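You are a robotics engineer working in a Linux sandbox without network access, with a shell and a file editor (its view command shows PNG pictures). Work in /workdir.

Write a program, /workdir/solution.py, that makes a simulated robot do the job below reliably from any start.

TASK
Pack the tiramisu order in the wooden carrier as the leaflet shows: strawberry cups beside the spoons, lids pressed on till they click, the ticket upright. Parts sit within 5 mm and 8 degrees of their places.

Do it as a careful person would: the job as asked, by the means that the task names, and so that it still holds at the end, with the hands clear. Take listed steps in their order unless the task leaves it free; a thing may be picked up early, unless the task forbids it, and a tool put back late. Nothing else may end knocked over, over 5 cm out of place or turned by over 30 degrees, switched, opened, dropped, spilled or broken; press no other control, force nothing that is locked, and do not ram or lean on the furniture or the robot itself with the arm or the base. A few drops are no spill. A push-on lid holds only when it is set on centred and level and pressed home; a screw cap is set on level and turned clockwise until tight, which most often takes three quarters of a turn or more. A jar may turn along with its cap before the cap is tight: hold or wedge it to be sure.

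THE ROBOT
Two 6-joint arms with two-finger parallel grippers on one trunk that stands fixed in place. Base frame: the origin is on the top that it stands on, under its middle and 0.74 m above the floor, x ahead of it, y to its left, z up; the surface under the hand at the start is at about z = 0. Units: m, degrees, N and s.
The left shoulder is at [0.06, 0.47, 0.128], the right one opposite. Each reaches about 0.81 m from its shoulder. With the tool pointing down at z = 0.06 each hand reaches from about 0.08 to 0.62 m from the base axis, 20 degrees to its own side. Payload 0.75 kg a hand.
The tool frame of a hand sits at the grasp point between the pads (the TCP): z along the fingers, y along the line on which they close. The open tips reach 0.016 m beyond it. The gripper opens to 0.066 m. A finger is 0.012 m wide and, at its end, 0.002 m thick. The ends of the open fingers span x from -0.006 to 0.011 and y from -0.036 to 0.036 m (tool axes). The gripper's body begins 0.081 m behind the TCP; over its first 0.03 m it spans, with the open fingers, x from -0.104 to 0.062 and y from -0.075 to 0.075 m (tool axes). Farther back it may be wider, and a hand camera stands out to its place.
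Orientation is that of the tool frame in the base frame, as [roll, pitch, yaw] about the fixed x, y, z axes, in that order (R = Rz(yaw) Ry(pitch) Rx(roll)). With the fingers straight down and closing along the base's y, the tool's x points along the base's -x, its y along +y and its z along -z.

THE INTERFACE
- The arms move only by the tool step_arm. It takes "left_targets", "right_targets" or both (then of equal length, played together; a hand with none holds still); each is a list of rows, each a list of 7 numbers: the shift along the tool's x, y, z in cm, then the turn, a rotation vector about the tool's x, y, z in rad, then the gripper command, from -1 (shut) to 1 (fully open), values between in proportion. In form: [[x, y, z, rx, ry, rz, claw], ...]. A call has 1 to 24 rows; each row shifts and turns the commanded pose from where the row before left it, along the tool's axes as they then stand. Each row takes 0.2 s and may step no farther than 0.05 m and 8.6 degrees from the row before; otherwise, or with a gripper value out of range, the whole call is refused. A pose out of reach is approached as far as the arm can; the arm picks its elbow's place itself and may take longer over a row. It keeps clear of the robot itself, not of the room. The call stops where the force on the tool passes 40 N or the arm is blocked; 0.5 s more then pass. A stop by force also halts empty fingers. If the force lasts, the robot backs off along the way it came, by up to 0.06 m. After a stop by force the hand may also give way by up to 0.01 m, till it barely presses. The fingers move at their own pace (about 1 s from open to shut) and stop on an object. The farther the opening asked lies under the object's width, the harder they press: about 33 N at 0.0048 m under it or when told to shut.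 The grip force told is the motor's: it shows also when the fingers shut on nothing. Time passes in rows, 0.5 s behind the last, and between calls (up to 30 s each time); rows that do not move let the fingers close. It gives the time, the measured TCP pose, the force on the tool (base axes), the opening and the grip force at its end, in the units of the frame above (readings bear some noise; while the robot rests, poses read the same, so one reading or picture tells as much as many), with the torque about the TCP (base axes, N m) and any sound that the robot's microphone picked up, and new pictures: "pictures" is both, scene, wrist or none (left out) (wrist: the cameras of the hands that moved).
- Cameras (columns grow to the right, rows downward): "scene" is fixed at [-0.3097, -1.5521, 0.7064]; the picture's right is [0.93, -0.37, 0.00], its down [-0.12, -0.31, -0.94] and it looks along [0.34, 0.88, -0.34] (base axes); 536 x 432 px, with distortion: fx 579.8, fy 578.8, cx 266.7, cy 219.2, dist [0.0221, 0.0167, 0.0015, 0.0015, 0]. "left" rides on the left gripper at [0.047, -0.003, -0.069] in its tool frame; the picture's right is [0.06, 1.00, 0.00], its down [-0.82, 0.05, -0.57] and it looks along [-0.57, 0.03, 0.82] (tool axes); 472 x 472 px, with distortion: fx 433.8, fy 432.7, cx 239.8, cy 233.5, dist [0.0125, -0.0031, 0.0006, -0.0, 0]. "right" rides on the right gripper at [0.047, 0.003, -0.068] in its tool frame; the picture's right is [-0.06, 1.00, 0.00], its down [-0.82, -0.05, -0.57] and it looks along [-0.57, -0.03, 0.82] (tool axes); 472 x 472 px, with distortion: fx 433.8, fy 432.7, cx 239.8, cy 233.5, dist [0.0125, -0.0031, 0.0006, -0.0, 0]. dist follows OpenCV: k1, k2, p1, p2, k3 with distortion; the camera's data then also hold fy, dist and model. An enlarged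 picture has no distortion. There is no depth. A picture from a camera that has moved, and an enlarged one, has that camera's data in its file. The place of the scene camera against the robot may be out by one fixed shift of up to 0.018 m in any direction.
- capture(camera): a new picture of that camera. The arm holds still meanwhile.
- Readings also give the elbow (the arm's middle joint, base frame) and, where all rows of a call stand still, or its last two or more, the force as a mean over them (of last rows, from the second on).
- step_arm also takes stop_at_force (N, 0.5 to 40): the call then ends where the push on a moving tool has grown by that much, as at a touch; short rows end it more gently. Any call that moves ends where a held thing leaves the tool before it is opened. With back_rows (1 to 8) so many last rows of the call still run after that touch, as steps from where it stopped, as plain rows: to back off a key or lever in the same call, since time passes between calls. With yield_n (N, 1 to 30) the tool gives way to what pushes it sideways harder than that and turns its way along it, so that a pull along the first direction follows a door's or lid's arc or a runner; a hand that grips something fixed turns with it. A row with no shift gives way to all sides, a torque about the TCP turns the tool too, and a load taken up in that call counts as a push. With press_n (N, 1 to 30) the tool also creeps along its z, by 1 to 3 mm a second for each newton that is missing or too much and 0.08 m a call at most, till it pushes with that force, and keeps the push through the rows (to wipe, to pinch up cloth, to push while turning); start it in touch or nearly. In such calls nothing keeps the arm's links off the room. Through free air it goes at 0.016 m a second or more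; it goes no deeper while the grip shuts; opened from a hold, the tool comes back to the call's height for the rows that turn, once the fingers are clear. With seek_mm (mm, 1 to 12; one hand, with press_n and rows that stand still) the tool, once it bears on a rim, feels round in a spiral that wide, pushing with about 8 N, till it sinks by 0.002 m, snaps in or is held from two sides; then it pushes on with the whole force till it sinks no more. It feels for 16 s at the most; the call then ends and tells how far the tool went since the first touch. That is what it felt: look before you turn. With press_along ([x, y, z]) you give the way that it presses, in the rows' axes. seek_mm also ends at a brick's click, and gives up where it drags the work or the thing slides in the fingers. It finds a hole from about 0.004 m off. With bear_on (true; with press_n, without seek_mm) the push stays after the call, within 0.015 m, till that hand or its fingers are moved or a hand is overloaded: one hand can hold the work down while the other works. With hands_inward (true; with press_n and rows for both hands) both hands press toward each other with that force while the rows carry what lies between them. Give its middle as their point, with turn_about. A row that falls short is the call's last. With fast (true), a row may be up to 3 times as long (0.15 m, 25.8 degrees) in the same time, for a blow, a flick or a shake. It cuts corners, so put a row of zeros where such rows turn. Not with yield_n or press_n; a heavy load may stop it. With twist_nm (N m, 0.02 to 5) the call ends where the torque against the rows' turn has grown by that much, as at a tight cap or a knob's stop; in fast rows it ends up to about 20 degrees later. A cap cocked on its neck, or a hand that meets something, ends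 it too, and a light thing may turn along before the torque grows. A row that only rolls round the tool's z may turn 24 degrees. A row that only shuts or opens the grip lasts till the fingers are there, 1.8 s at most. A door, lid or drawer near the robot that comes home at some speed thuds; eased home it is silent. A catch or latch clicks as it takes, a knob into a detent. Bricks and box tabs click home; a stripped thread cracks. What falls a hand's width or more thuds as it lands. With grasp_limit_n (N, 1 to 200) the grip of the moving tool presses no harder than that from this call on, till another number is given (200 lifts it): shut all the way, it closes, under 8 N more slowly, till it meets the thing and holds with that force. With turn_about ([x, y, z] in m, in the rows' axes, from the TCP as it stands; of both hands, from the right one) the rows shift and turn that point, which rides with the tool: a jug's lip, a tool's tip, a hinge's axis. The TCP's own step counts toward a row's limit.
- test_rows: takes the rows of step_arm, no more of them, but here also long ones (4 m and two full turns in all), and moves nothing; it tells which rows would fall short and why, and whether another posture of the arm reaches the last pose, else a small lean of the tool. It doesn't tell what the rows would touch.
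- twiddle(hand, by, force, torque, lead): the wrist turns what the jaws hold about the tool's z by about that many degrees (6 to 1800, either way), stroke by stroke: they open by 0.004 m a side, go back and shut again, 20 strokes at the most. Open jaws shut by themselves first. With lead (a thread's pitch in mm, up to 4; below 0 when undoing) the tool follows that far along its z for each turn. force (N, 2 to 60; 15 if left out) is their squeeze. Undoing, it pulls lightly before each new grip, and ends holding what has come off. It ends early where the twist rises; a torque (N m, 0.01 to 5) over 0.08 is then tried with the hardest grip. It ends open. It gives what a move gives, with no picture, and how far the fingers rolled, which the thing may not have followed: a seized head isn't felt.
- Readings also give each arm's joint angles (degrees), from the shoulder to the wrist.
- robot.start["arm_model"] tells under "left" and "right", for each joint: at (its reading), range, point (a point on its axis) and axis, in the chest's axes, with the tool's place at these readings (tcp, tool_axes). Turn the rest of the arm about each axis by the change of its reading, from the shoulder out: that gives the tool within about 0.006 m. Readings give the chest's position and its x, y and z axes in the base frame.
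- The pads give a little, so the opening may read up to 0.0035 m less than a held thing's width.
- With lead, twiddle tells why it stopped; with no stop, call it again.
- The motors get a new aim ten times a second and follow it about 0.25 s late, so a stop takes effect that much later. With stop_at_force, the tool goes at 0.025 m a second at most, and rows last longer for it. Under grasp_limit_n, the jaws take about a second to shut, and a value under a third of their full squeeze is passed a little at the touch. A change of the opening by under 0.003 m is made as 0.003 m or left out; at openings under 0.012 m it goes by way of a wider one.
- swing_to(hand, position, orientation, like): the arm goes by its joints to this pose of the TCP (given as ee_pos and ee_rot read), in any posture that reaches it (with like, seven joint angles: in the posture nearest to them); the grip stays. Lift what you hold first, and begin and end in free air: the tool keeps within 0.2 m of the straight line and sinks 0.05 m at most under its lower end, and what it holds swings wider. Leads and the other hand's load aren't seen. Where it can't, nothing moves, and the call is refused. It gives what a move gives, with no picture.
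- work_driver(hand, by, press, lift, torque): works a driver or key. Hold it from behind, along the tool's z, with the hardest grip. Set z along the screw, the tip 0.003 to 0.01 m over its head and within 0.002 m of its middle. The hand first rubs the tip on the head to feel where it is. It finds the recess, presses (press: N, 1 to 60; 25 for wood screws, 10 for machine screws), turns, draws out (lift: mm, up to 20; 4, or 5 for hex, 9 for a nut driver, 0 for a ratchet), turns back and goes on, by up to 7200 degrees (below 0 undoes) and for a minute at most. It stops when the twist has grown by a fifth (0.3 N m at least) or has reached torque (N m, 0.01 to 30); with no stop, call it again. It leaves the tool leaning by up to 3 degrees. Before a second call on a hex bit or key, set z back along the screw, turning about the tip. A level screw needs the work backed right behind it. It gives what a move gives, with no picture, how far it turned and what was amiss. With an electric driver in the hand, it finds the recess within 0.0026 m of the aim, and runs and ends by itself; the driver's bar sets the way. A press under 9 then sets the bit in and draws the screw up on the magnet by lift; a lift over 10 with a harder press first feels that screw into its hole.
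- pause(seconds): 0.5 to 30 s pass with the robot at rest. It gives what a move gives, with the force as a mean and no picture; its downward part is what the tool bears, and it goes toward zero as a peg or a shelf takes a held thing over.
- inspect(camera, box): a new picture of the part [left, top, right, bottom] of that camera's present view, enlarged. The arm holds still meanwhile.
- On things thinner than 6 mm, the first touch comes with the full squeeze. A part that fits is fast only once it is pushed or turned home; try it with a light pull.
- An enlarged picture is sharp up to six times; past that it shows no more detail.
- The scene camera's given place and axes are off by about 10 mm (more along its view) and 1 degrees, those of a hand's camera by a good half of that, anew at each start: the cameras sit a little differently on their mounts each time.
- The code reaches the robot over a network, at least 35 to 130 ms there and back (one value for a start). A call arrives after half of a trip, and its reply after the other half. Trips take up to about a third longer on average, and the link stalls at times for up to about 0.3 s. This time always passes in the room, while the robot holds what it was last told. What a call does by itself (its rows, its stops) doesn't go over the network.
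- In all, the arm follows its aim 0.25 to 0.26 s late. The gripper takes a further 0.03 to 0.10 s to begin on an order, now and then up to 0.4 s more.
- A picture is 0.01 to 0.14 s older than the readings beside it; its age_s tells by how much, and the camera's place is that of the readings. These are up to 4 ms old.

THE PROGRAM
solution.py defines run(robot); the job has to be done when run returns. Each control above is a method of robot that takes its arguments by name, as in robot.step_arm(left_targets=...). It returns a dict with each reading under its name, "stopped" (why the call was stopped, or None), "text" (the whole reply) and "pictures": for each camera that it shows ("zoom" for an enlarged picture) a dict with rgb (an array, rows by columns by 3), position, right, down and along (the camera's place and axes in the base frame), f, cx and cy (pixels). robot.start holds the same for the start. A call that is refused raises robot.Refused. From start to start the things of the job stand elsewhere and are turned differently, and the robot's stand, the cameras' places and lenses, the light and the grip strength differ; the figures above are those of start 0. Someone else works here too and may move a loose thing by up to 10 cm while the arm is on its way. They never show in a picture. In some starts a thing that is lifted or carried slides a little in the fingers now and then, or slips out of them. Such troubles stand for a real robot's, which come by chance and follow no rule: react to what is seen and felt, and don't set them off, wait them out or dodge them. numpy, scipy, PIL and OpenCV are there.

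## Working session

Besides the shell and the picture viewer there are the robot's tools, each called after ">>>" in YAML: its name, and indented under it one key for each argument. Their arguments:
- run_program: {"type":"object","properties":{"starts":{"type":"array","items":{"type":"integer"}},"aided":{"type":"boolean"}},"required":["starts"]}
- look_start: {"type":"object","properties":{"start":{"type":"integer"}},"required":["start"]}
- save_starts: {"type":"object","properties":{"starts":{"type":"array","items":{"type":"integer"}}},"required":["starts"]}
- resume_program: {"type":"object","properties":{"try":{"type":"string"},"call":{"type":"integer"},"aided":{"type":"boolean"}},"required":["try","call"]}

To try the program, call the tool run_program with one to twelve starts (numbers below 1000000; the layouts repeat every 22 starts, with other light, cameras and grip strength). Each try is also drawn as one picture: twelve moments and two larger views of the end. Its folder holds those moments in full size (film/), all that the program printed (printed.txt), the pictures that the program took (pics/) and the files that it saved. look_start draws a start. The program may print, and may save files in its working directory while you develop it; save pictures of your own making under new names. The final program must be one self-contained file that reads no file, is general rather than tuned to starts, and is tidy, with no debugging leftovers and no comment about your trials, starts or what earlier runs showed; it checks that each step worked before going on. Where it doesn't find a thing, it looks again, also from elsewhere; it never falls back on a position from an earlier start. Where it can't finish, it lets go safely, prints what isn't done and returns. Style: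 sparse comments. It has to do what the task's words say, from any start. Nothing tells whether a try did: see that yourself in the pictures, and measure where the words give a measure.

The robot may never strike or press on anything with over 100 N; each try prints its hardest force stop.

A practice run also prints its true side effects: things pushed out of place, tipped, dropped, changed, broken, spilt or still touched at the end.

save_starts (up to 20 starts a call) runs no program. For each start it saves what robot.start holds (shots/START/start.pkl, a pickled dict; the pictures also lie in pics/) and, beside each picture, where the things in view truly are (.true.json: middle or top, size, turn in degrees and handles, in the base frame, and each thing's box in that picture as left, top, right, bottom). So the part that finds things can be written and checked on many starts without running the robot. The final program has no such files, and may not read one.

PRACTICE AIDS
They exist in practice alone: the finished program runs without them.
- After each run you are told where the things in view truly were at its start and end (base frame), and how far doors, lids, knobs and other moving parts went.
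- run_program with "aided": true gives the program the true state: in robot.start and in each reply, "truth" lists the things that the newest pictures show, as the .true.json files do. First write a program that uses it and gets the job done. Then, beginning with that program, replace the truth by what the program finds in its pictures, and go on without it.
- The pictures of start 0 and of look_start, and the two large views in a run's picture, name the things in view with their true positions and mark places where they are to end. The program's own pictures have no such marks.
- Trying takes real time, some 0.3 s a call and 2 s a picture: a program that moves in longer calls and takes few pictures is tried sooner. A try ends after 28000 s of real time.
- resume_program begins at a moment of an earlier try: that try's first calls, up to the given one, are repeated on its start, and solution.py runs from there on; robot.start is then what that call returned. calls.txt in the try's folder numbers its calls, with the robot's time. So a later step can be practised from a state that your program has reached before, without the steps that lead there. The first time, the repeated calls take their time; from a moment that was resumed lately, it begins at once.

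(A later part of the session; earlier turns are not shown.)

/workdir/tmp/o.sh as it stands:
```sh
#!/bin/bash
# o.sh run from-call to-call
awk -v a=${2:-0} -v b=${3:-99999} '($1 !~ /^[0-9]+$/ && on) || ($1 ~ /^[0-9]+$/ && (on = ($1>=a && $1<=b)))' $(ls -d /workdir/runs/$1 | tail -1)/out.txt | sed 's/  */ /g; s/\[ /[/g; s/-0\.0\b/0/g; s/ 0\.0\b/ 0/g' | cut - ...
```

```bash
cd /workdir && cat src/h_hand.py
```

```text
# ---------------------------------------------------------------- handling

RIGID = spread(0.2, 0.2, 0.2, 0.05, 0.05, 0.05)
LEANING = spread(2, 2, 0.3, 3.5, 3.5, 2.5)
ROUGHLY = np.eye(2) / (1.5 * MM)
# where to aim, one after the other, at an opening that a part doesn't enter
AIMS = np.array([(0, 0), (0, 0), (1, 1), (0, 0), (-1, -1), (1, -1), (-1, 1), (2, 1.5), (-2, -1.5)]) * 0.8 * MM


def watch(room, arm, target, flaw, partner_at=None, ranges=(0.24, 0.3, 0.38)):
    """Brings a camera to see a point, from an easy posture whose view has little flaw; False if there is none."""
    poses = room.vantages(arm, target, ranges, partner_at)
    q, blank = arm.angles(poses), room.blank(arm)
    cost = 4 * np.linalg.norm(target - (poses @ arm.mount)[:, :3, 3], axis=1) + [flaw(blank.moved(at)) for at in q]
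    cost += arm.strain(q) + arm.shyness(q) + 0.08 * q[:, 5] ** 2 + 0.1 * np.abs(q - arm.q).sum(1)
    for T in poses[np.argsort(cost)[:6]]:
        try:
            room.travel(arm, T)
            return True
        except Blocked:
            continue
    return False


def track(room, view):
    """Fits the carrier in a picture and follows it where it has been shifted."""
    carrier = room.carrier
    fit = sight(room, view, carrier, carrier.T, RIGID)
    for cov in spread(4, 4, 0.1, 0.1, 0.1, 2), ROUGH:
        if fit.support < 0.85:
            wider = sight(room, view, carrier, carrier.T, cov)
            if wider.support > fit.support + 0.08 and wider.count > fit.count:
                fit = wider
    if fit.good and fit.count > 60:
        T = upright(fit, CARRIER)
        shift = np.linalg.norm(untwist(inv(carrier.T) @ T) * [1, 1, 1, 0, 0, 0.1])
        room.put(carrier, blend(carrier.T, T, [np.clip(shift / (4 * MM), 0.4, 1)])[0])
    elif fit.support < 0.5 and len(fit.outline()[0]) > 120:
        raise Trouble("the carrier isn't where it was")
    return fit


def squared(grip, hold):
    """A part's pose in the tool's frame, once the pads have centred it and turned a thin one into their plane."""
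    if hold.thin:
        normal = grip[:3, :3] @ about(2, hold.headings[0])[:, 1]
        grip = pose(hold.pad, rot(np.cross(normal, [0, np.sign(normal[1]), 0]))) @ pose(-hold.pad) @ grip
    return shifted(grip, [0, -carry(grip, UP * hold.height)[1], 0])


def slack(arm, scale):
    """How far the held thing may have slid in the fingers, as a covariance."""
    out_of_plane = 0.25 if arm.hold.thin else 0.8
    cov = spread(3 * scale, out_of_plane / 2, 3 * scale, out_of_plane, 4 * scale, out_of_plane)
    spin = 4 * (arm.load.kind is SPOON and not arm.hold.thin)
    return seen_from(pose(-arm.hold.pad) @ arm.grip, cov) + spread(0, 0, 0, 0, 0, spin)


def regard(room, arm, view):
    """Measures how the held thing sits in the fingers, and how uncertain that is; False if that doesn't show."""
    arm.loose, least = slack(arm, 1), 0.5
    if arm.hold.thin:
        arm.grip = squared(arm.grip, arm.hold)
        return False
    T = arm.tool(view.q) @ arm.grip
    for cov in arm.loose, slack(arm, 3):
        fit = sight(room, view, arm.load, T, cov, RIGID)
        if fit.edged > least and fit.support > 0.3 and fit.count >= 12:
            arm.grip, arm.loose = arm.mount @ fit.M, fit.cov + spread(0.4, 0.4, 0.4, 0.3, 0.3, 0.3)
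            least = fit.edged + 0.1
        if fit.edged > 0.75:
            break
    return least > 0.5


def footing(T, z):
    """The upright pose, on the level z, of a part that may lean in a slot."""
    return flat(*carry(T, UP * 14 * MM)[:2], yaw_of(T), z)


def faintness(room, fit, kind):
    """A cost for a view that shows little of a flat thing's outline, or shows a spoon against the wood."""
    shown = len(fit.outline()[0])
    fit.behind.append((CARRIER.solids, inv(fit.view.camera) @ room.carrier.T, kind is SPOON))
    return 120 / (shown + len(fit.outline()[0]) + 20)


def peer(room, arm, thing, near):
    """Brings the camera to where a flat thing shows well, in a posture not far from a given one."""
    top = raised(pose(), 1.6 * thing.kind.height)

    def flaw(view):
        fit = expect(room, view, thing, thing.T, LEANING)
        faint = faintness(room, fit, thing.kind)
        unknown = np.sqrt(np.diag(seen_from(top, fit.foresee()))[:3].sum())
        return unknown / MM + faint + 0.5 * np.abs(view.q - near).sum()

    return watch(room, arm, thing.middle, flaw, ranges=(0.17, 0.21, 0.26))


def pick(room, arm, thing, hold, grasp):
    gate = np.max(thing.kind.solids, (0, 1))[2] - hold.height + TIP - hold.pad[2] + 2 * MM
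    above = raised(thing.T @ grasp, gate + 0.016)
    if not (thing.kind in FLAT and peer(room, arm, thing, arm.angles(above))):
        room.travel(arm, above)
    fit = sight(room, room.look(arm), thing, thing.T, LEANING if thing.base else STILL)
    if not fit.good or apart(fit.T, thing.T) > 0.02:
        raise Trouble(f"the {thing.kind.name} isn't where it was")
    room.put(thing, footing(fit.T, thing.T[2, 3]), thing.base)
    if thing.kind in FLAT:
        room.travel(arm, raised(fit.T @ grasp, gate + 0.016))
    if hold.opening < OPEN:
        arm.fingers(hold.opening)
    arm.glide(raised(fit.T @ grasp, gate + 0.012))
    if arm.descend(fit.T @ grasp, hold.pad, gate, ROUGHLY) < 3 * MM:
        arm.fingers(0, grasp_limit_n=hold.squeeze)
    if not max(hold.width / 4, hold.width - 6 * MM) < arm.width < hold.width + 2.5 * MM:
        withdraw(arm, hold)
        raise Trouble(f"the fingers missed the {thing.kind.name}")
    arm.load, arm.hold, arm.grip = thing, hold, squared(inv(arm.tool()) @ fit.T, hold)
    room.put(thing, footing(arm.tool() @ arm.grip, thing.T[2, 3]), thing.base)
    if arm.partner.load is thing:
        withdraw(arm.partner, hold)
        room.park(arm.partner)
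    arm.glide(raised(arm.tool(), 0.04), 0.012)
    regard(room, arm, room.look(arm))
    if thing.kind in LONG and apart(inv(arm.grip), grasp) > 0.008:
        raise Trouble(f"the {thing.kind.name} isn't held by its middle")


def hand_over(room, ticket, target):
    """Takes the ticket with one hand and passes it to the other, whose arm it returns."""
    hold = HOLDS[TICKET][1]
    giver, first, meeting, second = plan_handover(room, ticket, hold, target)
    room.park(giver.partner)
    pick(room, giver, ticket, hold, first)
    room.travel(giver, meeting @ inv(giver.grip))
    origin, ticket.T = ticket.T, giver.tool() @ giver.grip
    try:
        pick(room, giver.partner, ticket, hold, second)
    finally:
        room.put(ticket, origin, ticket.base)
    return giver.partner


def take(room, thing, target):
    """Gets a thing into a hand that can bring it to a pose, and returns that arm."""
    if room.carrying(thing):
        room.park(room.carrying(thing).partner)
        return room.carrying(thing)
    _, arm, hold, grasp = plan(room, thing, thing.T, target)
    if not arm and thing.kind is TICKET:
        return hand_over(room, thing, target)
    if not arm:
        raise Trouble(f"the {thing.kind.name} can't be brought to its place")
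    room.park(arm.partner)
    pick(room, arm, thing, hold, grasp)
    return arm


def onlook(room, arm, relative):
    """Brings the other camera to where it adds most to what the holding hand's own will see."""
    thing, carrier = arm.load, room.carrier
    held = carrier.T @ relative
    tool = held @ inv(arm.grip)
    own = expect(room, room.blank(arm).moved(arm.angles(tool)), carrier, carrier.T, RIGID)
    ours = arm.loose + seen_from(relative, own.foresee())

    def flaw(view):
        theirs = seen_from(relative, expect(room, view, carrier, carrier.T, RIGID, None, [tool]).foresee() + RIGID)
        fit = expect(room, view, thing, held, ours + theirs, RIGID, [tool])
        gain = ours @ np.linalg.inv(ours + theirs)
        unknown = np.sqrt(np.diag(ours - gain @ (ours + theirs - fit.foresee()) @ gain.T)[:2])
        faint = faintness(room, fit, thing.kind) if thing.kind in FLAT else 0
        return 2.5 * np.linalg.norm(unknown / ENTRY[thing.kind][1:] / MM) + 1.5 * faint

    watch(room, arm.partner, held[:3, 3], flaw, [arm.tool(), tool, raised(tool, -0.04)])


def align(room, arm):
    """Looks with both cameras. Returns where the arm should take the carrier to be, going by the held thing,
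    and whether a camera has seen how that sits in the fingers."""
    carrier, view, side = room.carrier, room.look(arm), room.look(arm.partner)
    base = track(room, side)
    known = regard(room, arm, view)
    held = arm.tool() @ arm.grip
    own = sight(room, view, carrier, carrier.T, RIGID)
    if own.support > 0.45 and own.count >= 10:
        relative, cov = inv(own.T) @ held, own.cov
    else:
        relative, cov = inv(carrier.T) @ held, seen_from(inv(arm.tool()) @ carrier.T, arm.doubt)
    theirs = seen_from(relative, base.cov + RIGID)
    allowances = [arm.loose] if known else [arm.loose, slack(arm, 3)]
    least, slid, off = 0, np.zeros(6), np.zeros(6)
    for loose in allowances if base.good else ():
        ours = loose + seen_from(relative, cov)
        seen = sight(room, side, arm.load, base.T @ relative, ours + theirs, RIGID)
        change = untwist(inv(seen.guess) @ seen.M)
        if seen.good and seen.support > least and (seen.count >= 45 or np.linalg.norm(change[:3]) < 4 * MM):
            surprise = np.linalg.solve(ours + theirs, change)
            least, slid, off = seen.support + 0.08, loose @ surprise, ours @ surprise
    arm.grip = arm.grip @ twist(slid)
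    return arm.tool() @ arm.grip @ inv(relative @ twist(off)), known or least > 0


def lower(room, arm, seat, target):
    """Lowers the held thing into its opening; False, with the thing lifted again, if it bears on the rim."""
    kind = arm.load.kind
    entry, *within = np.array(ENTRY[kind]) * MM
    gauge = target[:2, :2].T / np.c_[within]
    if (arm.tool() @ arm.grip - target)[2, 3] < entry + 7 * MM:
        arm.glide(raised(target, entry + 12 * MM) @ inv(arm.grip), 0.01)
    if arm.descend(target @ inv(arm.grip), arm.grip[:3, 3], entry, gauge) < max(5 * MM, entry - 4 * MM):
        relative = inv(align(room, arm)[0] @ seat) @ arm.tool() @ arm.grip
        highest = relative[2, 3] + np.abs(relative[2, :2]) @ kind.solids[0][1, :2]
        if highest < 5 * MM:
            return True
    arm.glide(raised(target, entry + 12 * MM) @ inv(arm.grip), 0.01)
    return False


def withdraw(arm, hold):
    arm.load = None
    arm.relax()
    arm.fingers(hold.opening)
    arm.glide(raised(arm.tool(), 0.04), 0.012)


def approach(room, arm, down, rise):
    """Brings the tool that high over a pose, or nearer to the shoulder where that is out of easy reach."""
    poses = np.array([raised(drawn_in(arm, down, pull), rise) for pull in np.arange(0, 0.1, 0.015)])
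    room.travel(arm, poses[np.argmax(arm.strain(arm.angles(poses)) < 0.85)])


def place(room, arm, seat):
    """Puts the held thing on its seat in the carrier, with the other hand's camera looking on."""
    thing, carrier = arm.load, room.carrier
    seat = seat @ best_turn(room, arm, carrier.T @ seat)
    hover = max(ENTRY[thing.kind][0] * MM, 0.04 - seat[2, 3]) + 0.016
    aims = list(AIMS)
    for viewpoint in range(5):
        approach(room, arm, carrier.T @ seat @ inv(arm.grip), max(hover, 0.08 - seat[2, 3]))
        onlook(room, arm, raised(seat, hover))
        track(room, room.look(arm.partner))
        arm.glide(raised(carrier.T @ seat, hover) @ inv(arm.grip))
        for aim in aims[:3]:
            base, seen = align(room, arm)
            if not seen and viewpoint < 2:
                break
            if lower(room, arm, seat, base @ seat @ flat(*aim)):
                room.put(thing, carrier.T @ seat, carrier)
                return withdraw(arm, arm.hold)
            del aims[0]
        if not aims:
            break
        arm.partner.failures.append(arm.partner.q)
    raise Trouble(f"the {thing.kind.name} won't go in")


def set_down(arm, target, gate):
    """Lowers the held thing by feel, trying to either side of a slot, and lets it go."""
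    across = np.eye(2)[np.argmin(arm.load.kind.solids[0][1, :2])]
    for offset in np.array([0, 2, -2, 4, -4, 1, -1, 3, -3]) * 0.85 * MM:
        goal = target @ flat(*across * offset) @ inv(arm.grip)
        arm.glide(raised(goal, gate + 0.012), 0.01)
        if arm.descend(goal, arm.grip[:3, 3], gate, ROUGHLY * 2) < 5 * MM:
            break
    withdraw(arm, arm.hold)


def put_back(room, arm):
    """Returns the held thing to where it was taken from."""
    thing = arm.load
    target = thing.T @ best_turn(room, arm, thing.T)
    approach(room, arm, target @ inv(arm.grip), 0.05)
    regard(room, arm, room.look(arm))
    gates = {None: 5 * MM, room.rack: RACK_TOP - RACK_FLOOR, room.carrier: ENTRY[thing.kind][0] * MM}
    set_down(arm, target, gates[thing.base])


def press_on(arm, lid):
    """Presses a lid home with the shut fingertips; True if it clicks."""
    tip = np.array([2.6 * MM, 0, TIP])
    goal = shifted(arm.tool(), carry(lid.T, UP * 15 * MM) - carry(arm.tool(), tip))
    arm.fingers(0, grasp_limit_n=10)
    arm.descend(goal, tip, 0.008, ROUGHLY * 0.6)
    arm.press(tip)
    arm.glide(raised(goal, 0.04))
    return arm.clicked
```

```bash
cd /workdir && cat src/i_job.py; cat tmp/t_slide.py
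```

```text
# ---------------------------------------------------------------- the job

TRIES = 5
AWKWARD = 2.5


def overview(room, thing, shift=(0, 0, 0), steep=0.9):
    """A picture of a thing's place, or of one so far from it; None if no camera gets to see that."""
    point, skip = thing.middle + shift, [thing, thing.base] + [t for t in room.things if t.base is thing]

    def flaw(view):
        eye = view.camera[:3, 3]
        hidden = any(hides(solids, carry(inv(T), eye), carry(inv(T), [point]))
                     for solids, _, T in room.obstacles(view.arm, *skip))
        shown = coverage(view, thing.kind, shifted(thing.T, shift))
        return 2 * abs(unit(eye - point)[2] - steep) + 3 * (hidden - shown)

    for arm in sorted(room.arms, key=lambda arm: np.linalg.norm(arm.shoulder - point)):
        room.park(arm.partner)
        if watch(room, arm, point, flaw):
            return room.look(arm)
    return None


def search(room, thing):
    """Makes sure where a thing on the table and its neighbours stand, looking further afield if need be."""
    views = []
    if thing.T is not None:
        middle = thing.middle
        for x, y in (0, 0), (-0.08, 0), (0, 0.08), (0, -0.08), (0.08, 0):
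            view = overview(room, thing, (x, y, 0))
            views += [view] if view else []
            if view and locate(room, thing, views):
                for other in room.standing(thing):
                    if other.kind in ORDER and not other.base and np.linalg.norm(other.middle - middle) < 0.2:
                        locate(room, other, views)
                return True
    for outlooks, arm in itertools.product((OUTLOOKS, OTHER_OUTLOOKS), room.arms):
        views += scan(room, arm, outlooks)
        if locate(room, thing, views, anywhere=True):
            return True
    return False


def require(room, thing):
    if not search(room, thing):
        raise Lost(f"the {thing.kind.name} isn't found")


def measure(room, view, things):
    """Measures where things sit in the carrier; returns those that are seen on their seats."""
    base, seen = track(room, view), []
    for thing in things if base.good else ():
        cov = LEANING if thing.kind in FLAT else spread(2.5, 2.5, 0.5, 0.3, 0.3, 1)
        fit = sight(room, view, thing, base.T @ thing.seat, cov, RIGID)
        middle = pose(UP * thing.kind.height)
        off = untwist(inv(fit.guess @ middle) @ fit.M @ middle)
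        whole = fit.good and (thing.kind is not TICKET or fit.support > 0.75)
        if whole and np.linalg.norm(off[:3]) < 5 * MM and np.linalg.norm(off[3:]) < 8 * DEG:
            room.put(thing, room.carrier.T @ inv(base.T) @ fit.T, room.carrier)
            seen.append(thing)
    return seen


def check(room, thing, *views):
    """Looks whether a thing sits where it was put, and where the cups stand now."""
    T, things = thing.T, [thing]
    if thing.kind.round:
        things += [cup for cup in room.all_of(STRAWBERRY, COFFEE) if cup.base and cup is not thing]
    later = (overview(room, thing, steep=steep) for steep in (0.9, 0.65, 0.4))
    thing.seen_home = any(view and thing in measure(room, view, things) for view in itertools.chain(views, later))
    if not thing.seen_home:
        room.put(thing, flat(*T[:2, 3], yaw_of(T)))
        if search(room, thing):
            raise Trouble(f"the {thing.kind.name} has left its seat")
        room.put(thing, T, room.carrier)


def bring(room, thing, seat):
    """Carries a thing to a seat, presses it on if it is a lid, and checks it."""
    arm = take(room, thing, room.carrier.T @ seat)
    arm.clicked = False
    place(room, arm, seat)
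    if thing.kind is LID and not press_on(arm, thing):
        raise Trouble("a lid didn't click")
    check(room, thing, *[room.look(arm.partner)] if thing.kind in FLAT else [])


def relay(room, thing, target, direct):
    """Moves a thing to where the other arm can go on with it, a spoon to a free slot and others to a free spot,
    if that costs clearly less than the direct way."""
    home, spoon = room.carrier.T, thing.kind is SPOON
    stops = home @ seats(SPOON) if spoon else SPOTS @ flat(0, 0, yaw_of(thing.T))
    stops = [T for T in stops if room.vacant(thing, T, *[room.carrier] * spoon)]
    costs = [plan(room, thing, thing.T, T)[0] + plan(room, thing, T, target)[0] for T in stops]
    if min(costs, default=np.inf) + 1 >= direct:
        return
    stop = stops[np.argmin(costs)]
    if spoon:
        return bring(room, thing, inv(home) @ stop)
    arm = take(room, thing, stop)
    room.put(thing, stop)
    put_back(room, arm)
    require(room, thing)


def recover(room, seat, trouble):
    """Empties the hands after a trouble, and notes where a thing that slipped is likely to be.

    The rack's slots are hard to hit, so a flat thing stays in the hand unless its grip is what hinders.
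    """
    for arm in room.arms:
        arm.failures.append(arm.q)
        if arm.load and arm.load.kind in FLAT and not isinstance(trouble, (Slipped, Blocked)):
            continue
        if arm.load and not isinstance(trouble, Slipped):
            try:
                put_back(room, arm)
            except Slipped:
                pass
        if arm.load:
            thing, T, home = arm.load, arm.tool() @ arm.grip, room.carrier.T @ seat
            withdraw(arm, arm.hold)
            if apart(T, home) < 0.01:
                room.put(thing, home, room.carrier)
            elif apart(T, thing.T) > 0.01:
                room.put(thing, flat(*T[:2, 3], yaw_of(T)))


def pack(room, kind, seat):
    """Fills a seat with the handiest thing of its kind, trying anew after a trouble."""
    carrier = room.carrier
    if kind in FLAT and room.rack.T is None:
        require(room, room.rack)
    for arm in room.arms:
        arm.failures.clear()
    things = [thing for thing in room.all_of(kind) if thing.base is not carrier]
    thing = min(things, key=lambda t: np.inf if t.T is None else plan(room, t, t.T, carrier.T @ seat)[0])
    for attempt in range(1, TRIES + 1):
        try:
            if attempt > 1:
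                require(room, carrier)
            if thing.base is not carrier and (attempt > 1 or not thing.base):
                require(room, thing.base or thing)
            if thing.base is carrier and not room.carrying(thing):
                check(room, thing)
                if kind is not LID and apart(thing.seat, seat) < 0.01:
                    return
            if kind is LID:
                cup = min(room.all_of(STRAWBERRY, COFFEE), key=lambda cup: apart(cup.seat, seat))
                seat = flat(*cup.seat[:2, 3], 0, seat[2, 3])
            cost = plan(room, thing, thing.T, carrier.T @ seat)[0]
            if cost > AWKWARD and kind is not TICKET:
                relay(room, thing, carrier.T @ seat, cost)
            return bring(room, thing, seat)
        except Trouble as trouble:
            if attempt == TRIES or isinstance(trouble, Lost):
                raise
            recover(room, seat, trouble)


def let_go(room, arm):
    """Empties a hand: the thing goes back where it came from, or else down where it is."""
    try:
        put_back(room, arm)
    except Trouble:
        if arm.load:
            T = arm.tool() @ arm.grip
            set_down(arm, raised(T, -T[2, 3]), 0.005)


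def run(robot):
    room = Room(robot)
    steps = [(kind, seat) for kind in dict.fromkeys(ORDER) for seat in seats(kind)]
    try:
        survey(room)
        while steps:
            pack(room, *steps[0])
            del steps[0]
    except Trouble as trouble:
        print(f"Stopped, as {trouble}. Not packed: {', '.join(kind.name for kind, _ in steps)}.")
    for thing in room.things:
        if thing.base is room.carrier and not thing.seen_home:
            print(f"Not confirmed: that the {thing.kind.name} sits in its place.")
    for arm in room.arms:
        try:
            if arm.load:
                let_go(room, arm)
            room.park(arm)
        except Trouble as trouble:
            print(f"The {arm.hand} arm isn't parked, as {trouble}.")
_pick0=pick; _cnt={}
def pick(room,arm,thing,hold,grasp):
    k=thing.kind; _cnt[k]=_cnt.get(k,0)+1; g=globals(); s0=g['sight']; sg=1 if room.carrier.T[1,3]>0.03 else -1
    by={1:0.045 if k is ICE else -0.03, 2:-0.025, 3:0.012}.get(_cnt[k])
    if by:
        def s(*a,**kw):
            g['sight']=s0; f=s0(*a,**kw); f.M=f.M@flat(sg*by,0); thing.T=thing.T@flat(sg*by,0); return f
        g['sight']=s
    return _pick0(room,arm,thing,hold,grasp)
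def run(robot):
    room=Room(robot); survey(room)
    for k in ICE,HOLDER: pack(room,k,seats(k)[0])
```

```bash
cd /workdir && W=220 bash tmp/o.sh 040_start86 45 300 | head -60; echo ------; W=220 bash tmp/o.sh 040_start85 225 300 | head -60
```

```text
 48 98 carrier [0.2 0] -92.48029577827518 []
 48 98 pack ice pack 
 48 98 search ice pack
 50 106 fit#222 l ice pa OK 1.00/1.00 96 [0.3 0.1 -1.7 0.1 0.2 0] tru [-5.2 3.0 -1.7] y180 t0
 50 106 search -> True
 50 106 pick left ice pack tilt 0 w36
 52 109 fit#223 l ice pa OK 1.00/1.00 66 [-0.3 0 -1.4 0 0.2 -0.1] tru [-5.4 2.9 -1.4] y180 t0
 63 121 descend gate 14: 23.6/0.3!-5 20.3/0.6!3 17.2/0.9 13.6/0.7 11.2/0.4 9.2/0.5 7.3/0.3 3.6/1.0 0.9/0.6 0.3/0.2!4 [-0.1 0.1 0.2]
 64 122 shut 35.6 F 18.3
 66 124 fit#224 l ice pa OK 1.00/1.00 67 [45.8 0 0.1 0.1 -0.2 0.2] tru [-4.4 3.0 -1.8] y180 t1
 66 124 pick TROUBLE the ice pack isn't held by its middle
 66 124 recover 
 66 124 put_back left
 66 124 put_back TROUBLE something is where the left hand should go
 66 124 recover TROUBLE something is where the left hand should go
 66 124 pack TROUBLE something is where the left hand should go
Traceback (most recent call last):
 File "solution.py", line 1912, in pack
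 return bring(room, thing, seat)
 File "solution.py", line 1838, in bring
 arm = take(room, thing, room.carrier.T @ seat)
 File "solution.py", line 1623, in take
 pick(room, arm, thing, hold, grasp)
 ~~~~^^^^^^^^^^^^^^^^^^^^^^^^^^^^^^^
 File "solution.py", line 2023, in g
 try: r=f(*a,**k)
 ~^^^^^^^^
 File "solution.py", line 1958, in pick
 return _pick0(room,arm,thing,hold,grasp)
 File "solution.py", line 1594, in pick
 raise Trouble(f"the {thing.kind.name} isn't held by its middle")
<run_path>.Trouble: the ice pack isn't held by its middle

During handling of the above exception, another exception occurred:

Traceback (most recent call last):
 File "solution.py", line 2042, in run
 try: _run(r)
 ~~~~^^^
 File "solution.py", line 1961, in run
 for k in ICE,HOLDER: pack(room,k,seats(k)[0])
 ~~~~^^^^^^^^^^^^^^^^^^^^
 File "solution.py", line 2023, in g
 try: r=f(*a,**k)
 ~^^^^^^^^
 File "solution.py", line 1916, in pack
 recover(room, seat, trouble)
 ~~~~~~~^^^^^^^^^^^^^^^^^^^^^
 File "solution.py", line 2023, in g
 try: r=f(*a,**k)
 ~^^^^^^^^
 File "solution.py", line 1875, in recover
 put_back(room, arm)
 ~~~~~~~~^^^^^^^^^^^
 File "solution.py", line 2023, in g
 try: r=f(*a,**k)
 ~^^^^^^^^
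 File "solution.py", line 1741, in put_back
 approach(room, arm, target @ inv(arm.grip), 0.05)
 ~~~~~~~~^^^^^^^^^^^^^^^^^^^^^^^^^^^^^^^^^^^^^^^^^
------
 226 346 search carrier
 229 351 fit#243 l carrie OK 1.00/1.00 242 [-0.3 0 0.5 0 0 0] tru [-3.0 -0.1 0.5] y0 t0
 229 351 search -> True
 229 351 search pot holder
 231 354 fit#244 l pot ho OK 1.00/1.00 228 [0.3 1.5 0 0 0 0] tru [-6.6 0.5 0] y1 t0
 231 354 search -> True
 231 354 pick left pot holder tilt 16 w4
 233 358 fit#245 l pot ho OK 0.98/0.98 105 [-0.6 -1.4 0.8 -0.1 0.1 0] tru [-5.8 1.7 0.8] y1 t0
 245 372 descend gate 24: 35.8/0.8 29.8/0.8 26.7/0.9 25.3/0.1 22.1/0.1 19.9/1.0 17.5/0.5 14.7/1.7 10.4/1.8 2.9/0.3 0.2/1.1 [0 -0.1 0.3]
 246 375 shut 3.2 F 16.2
 248 377 fit#246 l pot ho OK 0.95/0.97 62 [24.7 0.1 -0.3 0 0.2 -0.1] tru [-5.4 1.1 0.8] y0 t1
 248 377 pick TROUBLE the pot holder isn't held by its middle
 248 377 recover 
 248 377 put_back left
 248 377 put_back TROUBLE something is where the left hand should go
 248 377 recover TROUBLE something is where the left hand should go
 248 377 pack TROUBLE something is where the left hand should go
Traceback (most recent call last):
 File "solution.py", line 1912, in pack
 return bring(room, thing, seat)
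 File "solution.py", line 1838, in bring
 arm = take(room, thing, room.carrier.T @ seat)
 File "solution.py", line 1623, in take
 pick(room, arm, thing, hold, grasp)
 ~~~~^^^^^^^^^^^^^^^^^^^^^^^^^^^^^^^
 File "solution.py", line 2023, in g
 try: r=f(*a,**k)
 ~^^^^^^^^
 File "solution.py", line 1958, in pick
 return _pick0(room,arm,thing,hold,grasp)
 File "solution.py", line 1594, in pick
 raise Trouble(f"the {thing.kind.name} isn't held by its middle")
<run_path>.Trouble: the pot holder isn't held by its middle

During handling of the above exception, another exception occurred:

Traceback (most recent call last):
 File "solution.py", line 2042, in run
 try: _run(r)
 ~~~~^^^
 File "solution.py", line 1961, in run
 for k in ICE,HOLDER: pack(room,k,seats(k)[0])
 ~~~~^^^^^^^^^^^^^^^^^^^^
 File "solution.py", line 2023, in g
 try: r=f(*a,**k)
 ~^^^^^^^^
 File "solution.py", line 1916, in pack
 recover(room, seat, trouble)
 ~~~~~~~^^^^^^^^^^^^^^^^^^^^^
 File "solution.py", line 2023, in g
 try: r=f(*a,**k)
 ~^^^^^^^^
 File "solution.py", line 1875, in recover
 put_back(room, arm)
 ~~~~~~~~^^^^^^^^^^^
 File "solution.py", line 2023, in g
 try: r=f(*a,**k)
 ~^^^^^^^^
 File "solution.py", line 1741, in put_back
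 approach(room, arm, target @ inv(arm.grip), 0.05)
```

```bash
cd /workdir && W=220 bash tmp/o.sh 040_start78 45 300 | head -170
```

```text
 47 93 carrier [0.3 0.1] -98.13121158077118 []
 47 93 pack ice pack 
 47 93 search ice pack
 49 101 fit#179 l ice pa OK 1.00/1.00 96 [-0.4 0.2 1.5 -0.1 0 -0.1] tru [10.8 0.9 1.5] y-0 t0
 49 101 search -> True
 49 101 pick left ice pack tilt 0 w36
 51 103 fit#180 l ice pa OK 1.00/1.00 65 [-0.5 -0.1 1.5 0 0.1 0] tru [10.3 0.7 1.5] y-0 t0
 64 118 descend gate 14: 22.9/2.5 20.7/0.9 18.6/2.1 17.1/2.0 17.1/1.2 16.0/0.3 11.8/0.5 9.6/0.8 7.5/0.8 4.7/0.7 0.8/0.6 -0.7/0.5 [0 -0.2 0.1]
 65 120 shut 35.5 F 18.9
 67 122 fit#181 l ice pa BAD 0.48/0.48 26 [0 0 -1.0 0 0.1 -0.2] tru [54.9 8.3 -0.2] y-0 t1
 67 122 fit#182 l ice pa OK 1.00/1.00 36 [-44.3 0.1 -0.9 0 0 -0.2] tru [11.2 0.8 0.4] y-0 t1
 67 122 pick TROUBLE the ice pack isn't held by its middle
 67 122 recover 
 67 122 put_back left
 69 124 fit#183 l ice pa OK 0.94/0.94 33 [0.0 0 -0.1 0 -0.1 0] tru [11.8 0.3 1.1] y-0 t0
 76 133 descend gate 5: 19.0/1.3 13.5/0.5 9.2/0.5 6.6/0.5 4.4/0.8 1.1/0.8 0.6/0.9 [0.0 0.1 0.2]
 79 137 search carrier
 82 143 fit#184 l carrie OK 1.00/1.00 426 [-0.7 -0.2 0.1 0.1 0.2 0] tru [7.9 -0.1 0.1] y-0 t0
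 82 143 search -> True
 82 143 search ice pack
 84 147 fit#185 l ice pa OK 1.00/1.00 96 [-1.2 -0.7 1.5 -0.1 0 -0.2] tru [10.7 0.4 1.5] y-0 t0
 84 147 search -> True
 84 147 pick left ice pack tilt -32 w36
 86 150 fit#186 l ice pa OK 0.91/0.91 71 [0.2 0.3 0.6 0 0.2 0] tru [10.8 0.7 0.6] y-0 t0
 96 163 descend gate 14: 23.6/0.8!-4 19.6/0.3 16.7/0.1 14.5/0.4 12.1/0.3 9.5/0.4 6.9/0.5 4.2/0.6 -0.3/0.8 [0.1 0 0.1]
 97 164 shut 35.5 F 17.8
 99 166 fit#187 l ice pa OK 0.91/0.91 42 [0.0 -0.1 -0.9 0 -0.1 0.2] tru [-13.8 -3.1 -0.7] y-0 t0
 102 176 fit#188 r carrie OK 0.99/0.99 292 [0.6 0.6 -0.3 0 0.1 -0.1] tru [8.4 -0.8 -0.3] y-0 t0
 105 178 fit#189 r carrie OK 0.94/0.95 276 [0.6 0.7 -0.2 0 0 -0.1] tru [8.7 -1.0 -0.2] y-0 t0
 105 178 fit#190 l ice pa OK 0.98/0.98 45 [0.1 0 -0.2 0 -0.3 -0.1] tru [10.4 24.4 -0.6] y-1 t0
 105 178 fit#191 l carrie BAD 0.00/0.00 0 [0 0 0 0 0 0] tru [8.3 -0.6 0] y-0 t0
 105 178 fit#192 r ice pa OK 1.00/1.00 20 [36.2 1.2 0.9 0 -0.1 0] tru [7.0 -12.0 0.2] y-1 t0
 114 188 descend gate 8: 51.4/1.3 43.6/0.2 35.6/0.3 29.8/0.5 20.4/0.4 13.8/0.3 10.3/0.6 10.3/0.6 10.3/0.6!3 10.3/0.5!6 [-0.1 0.2 0]
 115 190 lower -> False
 117 190 fit#193 r carrie OK 0.94/0.94 200 [0 -0.3 -0.1 0 0 0.1] tru [8.0 -0.6 -0.1] y-0 t0
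 117 190 fit#194 l ice pa BAD 0.17/0.19 8 [0.7 0 -2.3 0 -2.2 -0.3] tru [10.4 24.4 -10.9] y-0 t14
 117 190 fit#195 l ice pa OK 0.93/0.95 41 [4.4 0 1.1 -0.1 -13.5 -0.2] tru [10.1 23.2 -7.8] y-0 t14
 117 190 fit#196 l carrie BAD 0.00/0.00 0 [0 -0.6 0.1 0 0 0] tru [7.6 -0.5 0.1] y-0 t0
 117 190 fit#197 r ice pa BAD 0.00/0.00 0 [0.0 0 0 0 0 0] tru [10.0 24.2 -7.9] y-0 t14
 124 199 descend gate 8: 15.5/5.0!-4 16.3/2.6 13.8/1.2 13.3/0.8 12.3/0.4 10.8/0.7 10.5/0.7!3 10.5/0.6!5 [0.0 0.1 0]
 125 200 lower -> False
 127 200 fit#198 r carrie OK 0.99/0.99 170 [-0.3 0.1 0.2 0.1 0.1 0] tru [8.3 -0.4 0.2] y-0 t0
 127 200 fit#199 l ice pa BAD 0.43/0.45 19 [0.8 0.1 -1.6 0 -2.5 0.1] tru [11.5 24.6 -9.7] y0 t14
 127 200 fit#200 l ice pa OK 0.74/0.74 34 [4.4 0.1 0.2 0 -13.7 -0.2] tru [11.3 23.3 -8.2] y-0 t14
 127 200 fit#201 l carrie BAD 0.00/0.00 0 [0 0 0 0 0 0] tru [8.3 -0.5 0] y-0 t0
 127 200 fit#202 r ice pa BAD 0.00/0.00 0 [0 0 0 0 0 0] tru [11.4 23.4 -8.0] y-0 t14
 127 200 lower TROUBLE the left arm doesn't reach that far
 127 200 place TROUBLE the left arm doesn't reach that far
 127 200 recover 
 127 200 put_back left
 127 200 put_back TROUBLE the ice pack can't be brought to its place
 127 200 recover TROUBLE the ice pack can't be brought to its place
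 127 200 pack TROUBLE the ice pack can't be brought to its place
Traceback (most recent call last):
 File "solution.py", line 1912, in pack
 return bring(room, thing, seat)
 File "solution.py", line 1840, in bring
 place(room, arm, seat)
 ~~~~~^^^^^^^^^^^^^^^^^
 File "solution.py", line 2023, in g
 try: r=f(*a,**k)
 ~^^^^^^^^
 File "solution.py", line 1716, in place
 if lower(room, arm, seat, base @ seat @ flat(*aim)):
 ~~~~~^^^^^^^^^^^^^^^^^^^^^^^^^^^^^^^^^^^^^^^^^^^
 File "solution.py", line 2023, in g
 try: r=f(*a,**k)
 ~^^^^^^^^
 File "solution.py", line 1679, in lower
 if arm.descend(target @ inv(arm.grip), arm.grip[:3, 3], entry, gauge) < max(5 * MM, entry - 4 * MM):
 ~~~~~~~~~~~^^^^^^^^^^^^^^^^^^^^^^^^^^^^^^^^^^^^^^^^^^^^^^^^^^^^^^^
 File "solution.py", line 2004, in _de
 try: r=_desc(s,goal,point,gate,within)
 ~~~~~^^^^^^^^^^^^^^^^^^^^^^^^^^
 File "solution.py", line 802, in descend
 raise Blocked(f"the {self.hand} arm doesn't reach that far")
<run_path>.Blocked: the left arm doesn't reach that far

During handling of the above exception, another exception occurred:

Traceback (most recent call last):
 File "solution.py", line 2042, in run
 try: _run(r)
 ~~~~^^^
 File "solution.py", line 1961, in run
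 for k in ICE,HOLDER: pack(room,k,seats(k)[0])
 ~~~~^^^^^^^^^^^^^^^^^^^^
 File "solution.py", line 2023, in g
 try: r=f(*a,**k)
 ~^^^^^^^^
 File "solution.py", line 1916, in pack
 recover(room, seat, trouble)
 ~~~~~~~^^^^^^^^^^^^^^^^^^^^^
 File "solution.py", line 2023, in g
 try: r=f(*a,**k)
 ~^^^^^^^^
 File "solution.py", line 1875, in recover
 put_back(room, arm)
 ~~~~~~~~^^^^^^^^^^^
 File "solution.py", line 2023, in g
 try: r=f(*a,**k)
 ~^^^^^^^^
 File "solution.py", line 1740, in put_back
 target = thing.T @ best_turn(room, arm, thing.T)
 ~~~~~~~~~^^^^^^^^^^^^^^^^^^^^
 File "solution.py", line 1454, in best_turn
 raise Blocked(f"the {thing.kind.name} can't be brought to its place")
<run_path>.Blocked: the ice pack can't be brought to its place

 127 200 end, real 204 s
```

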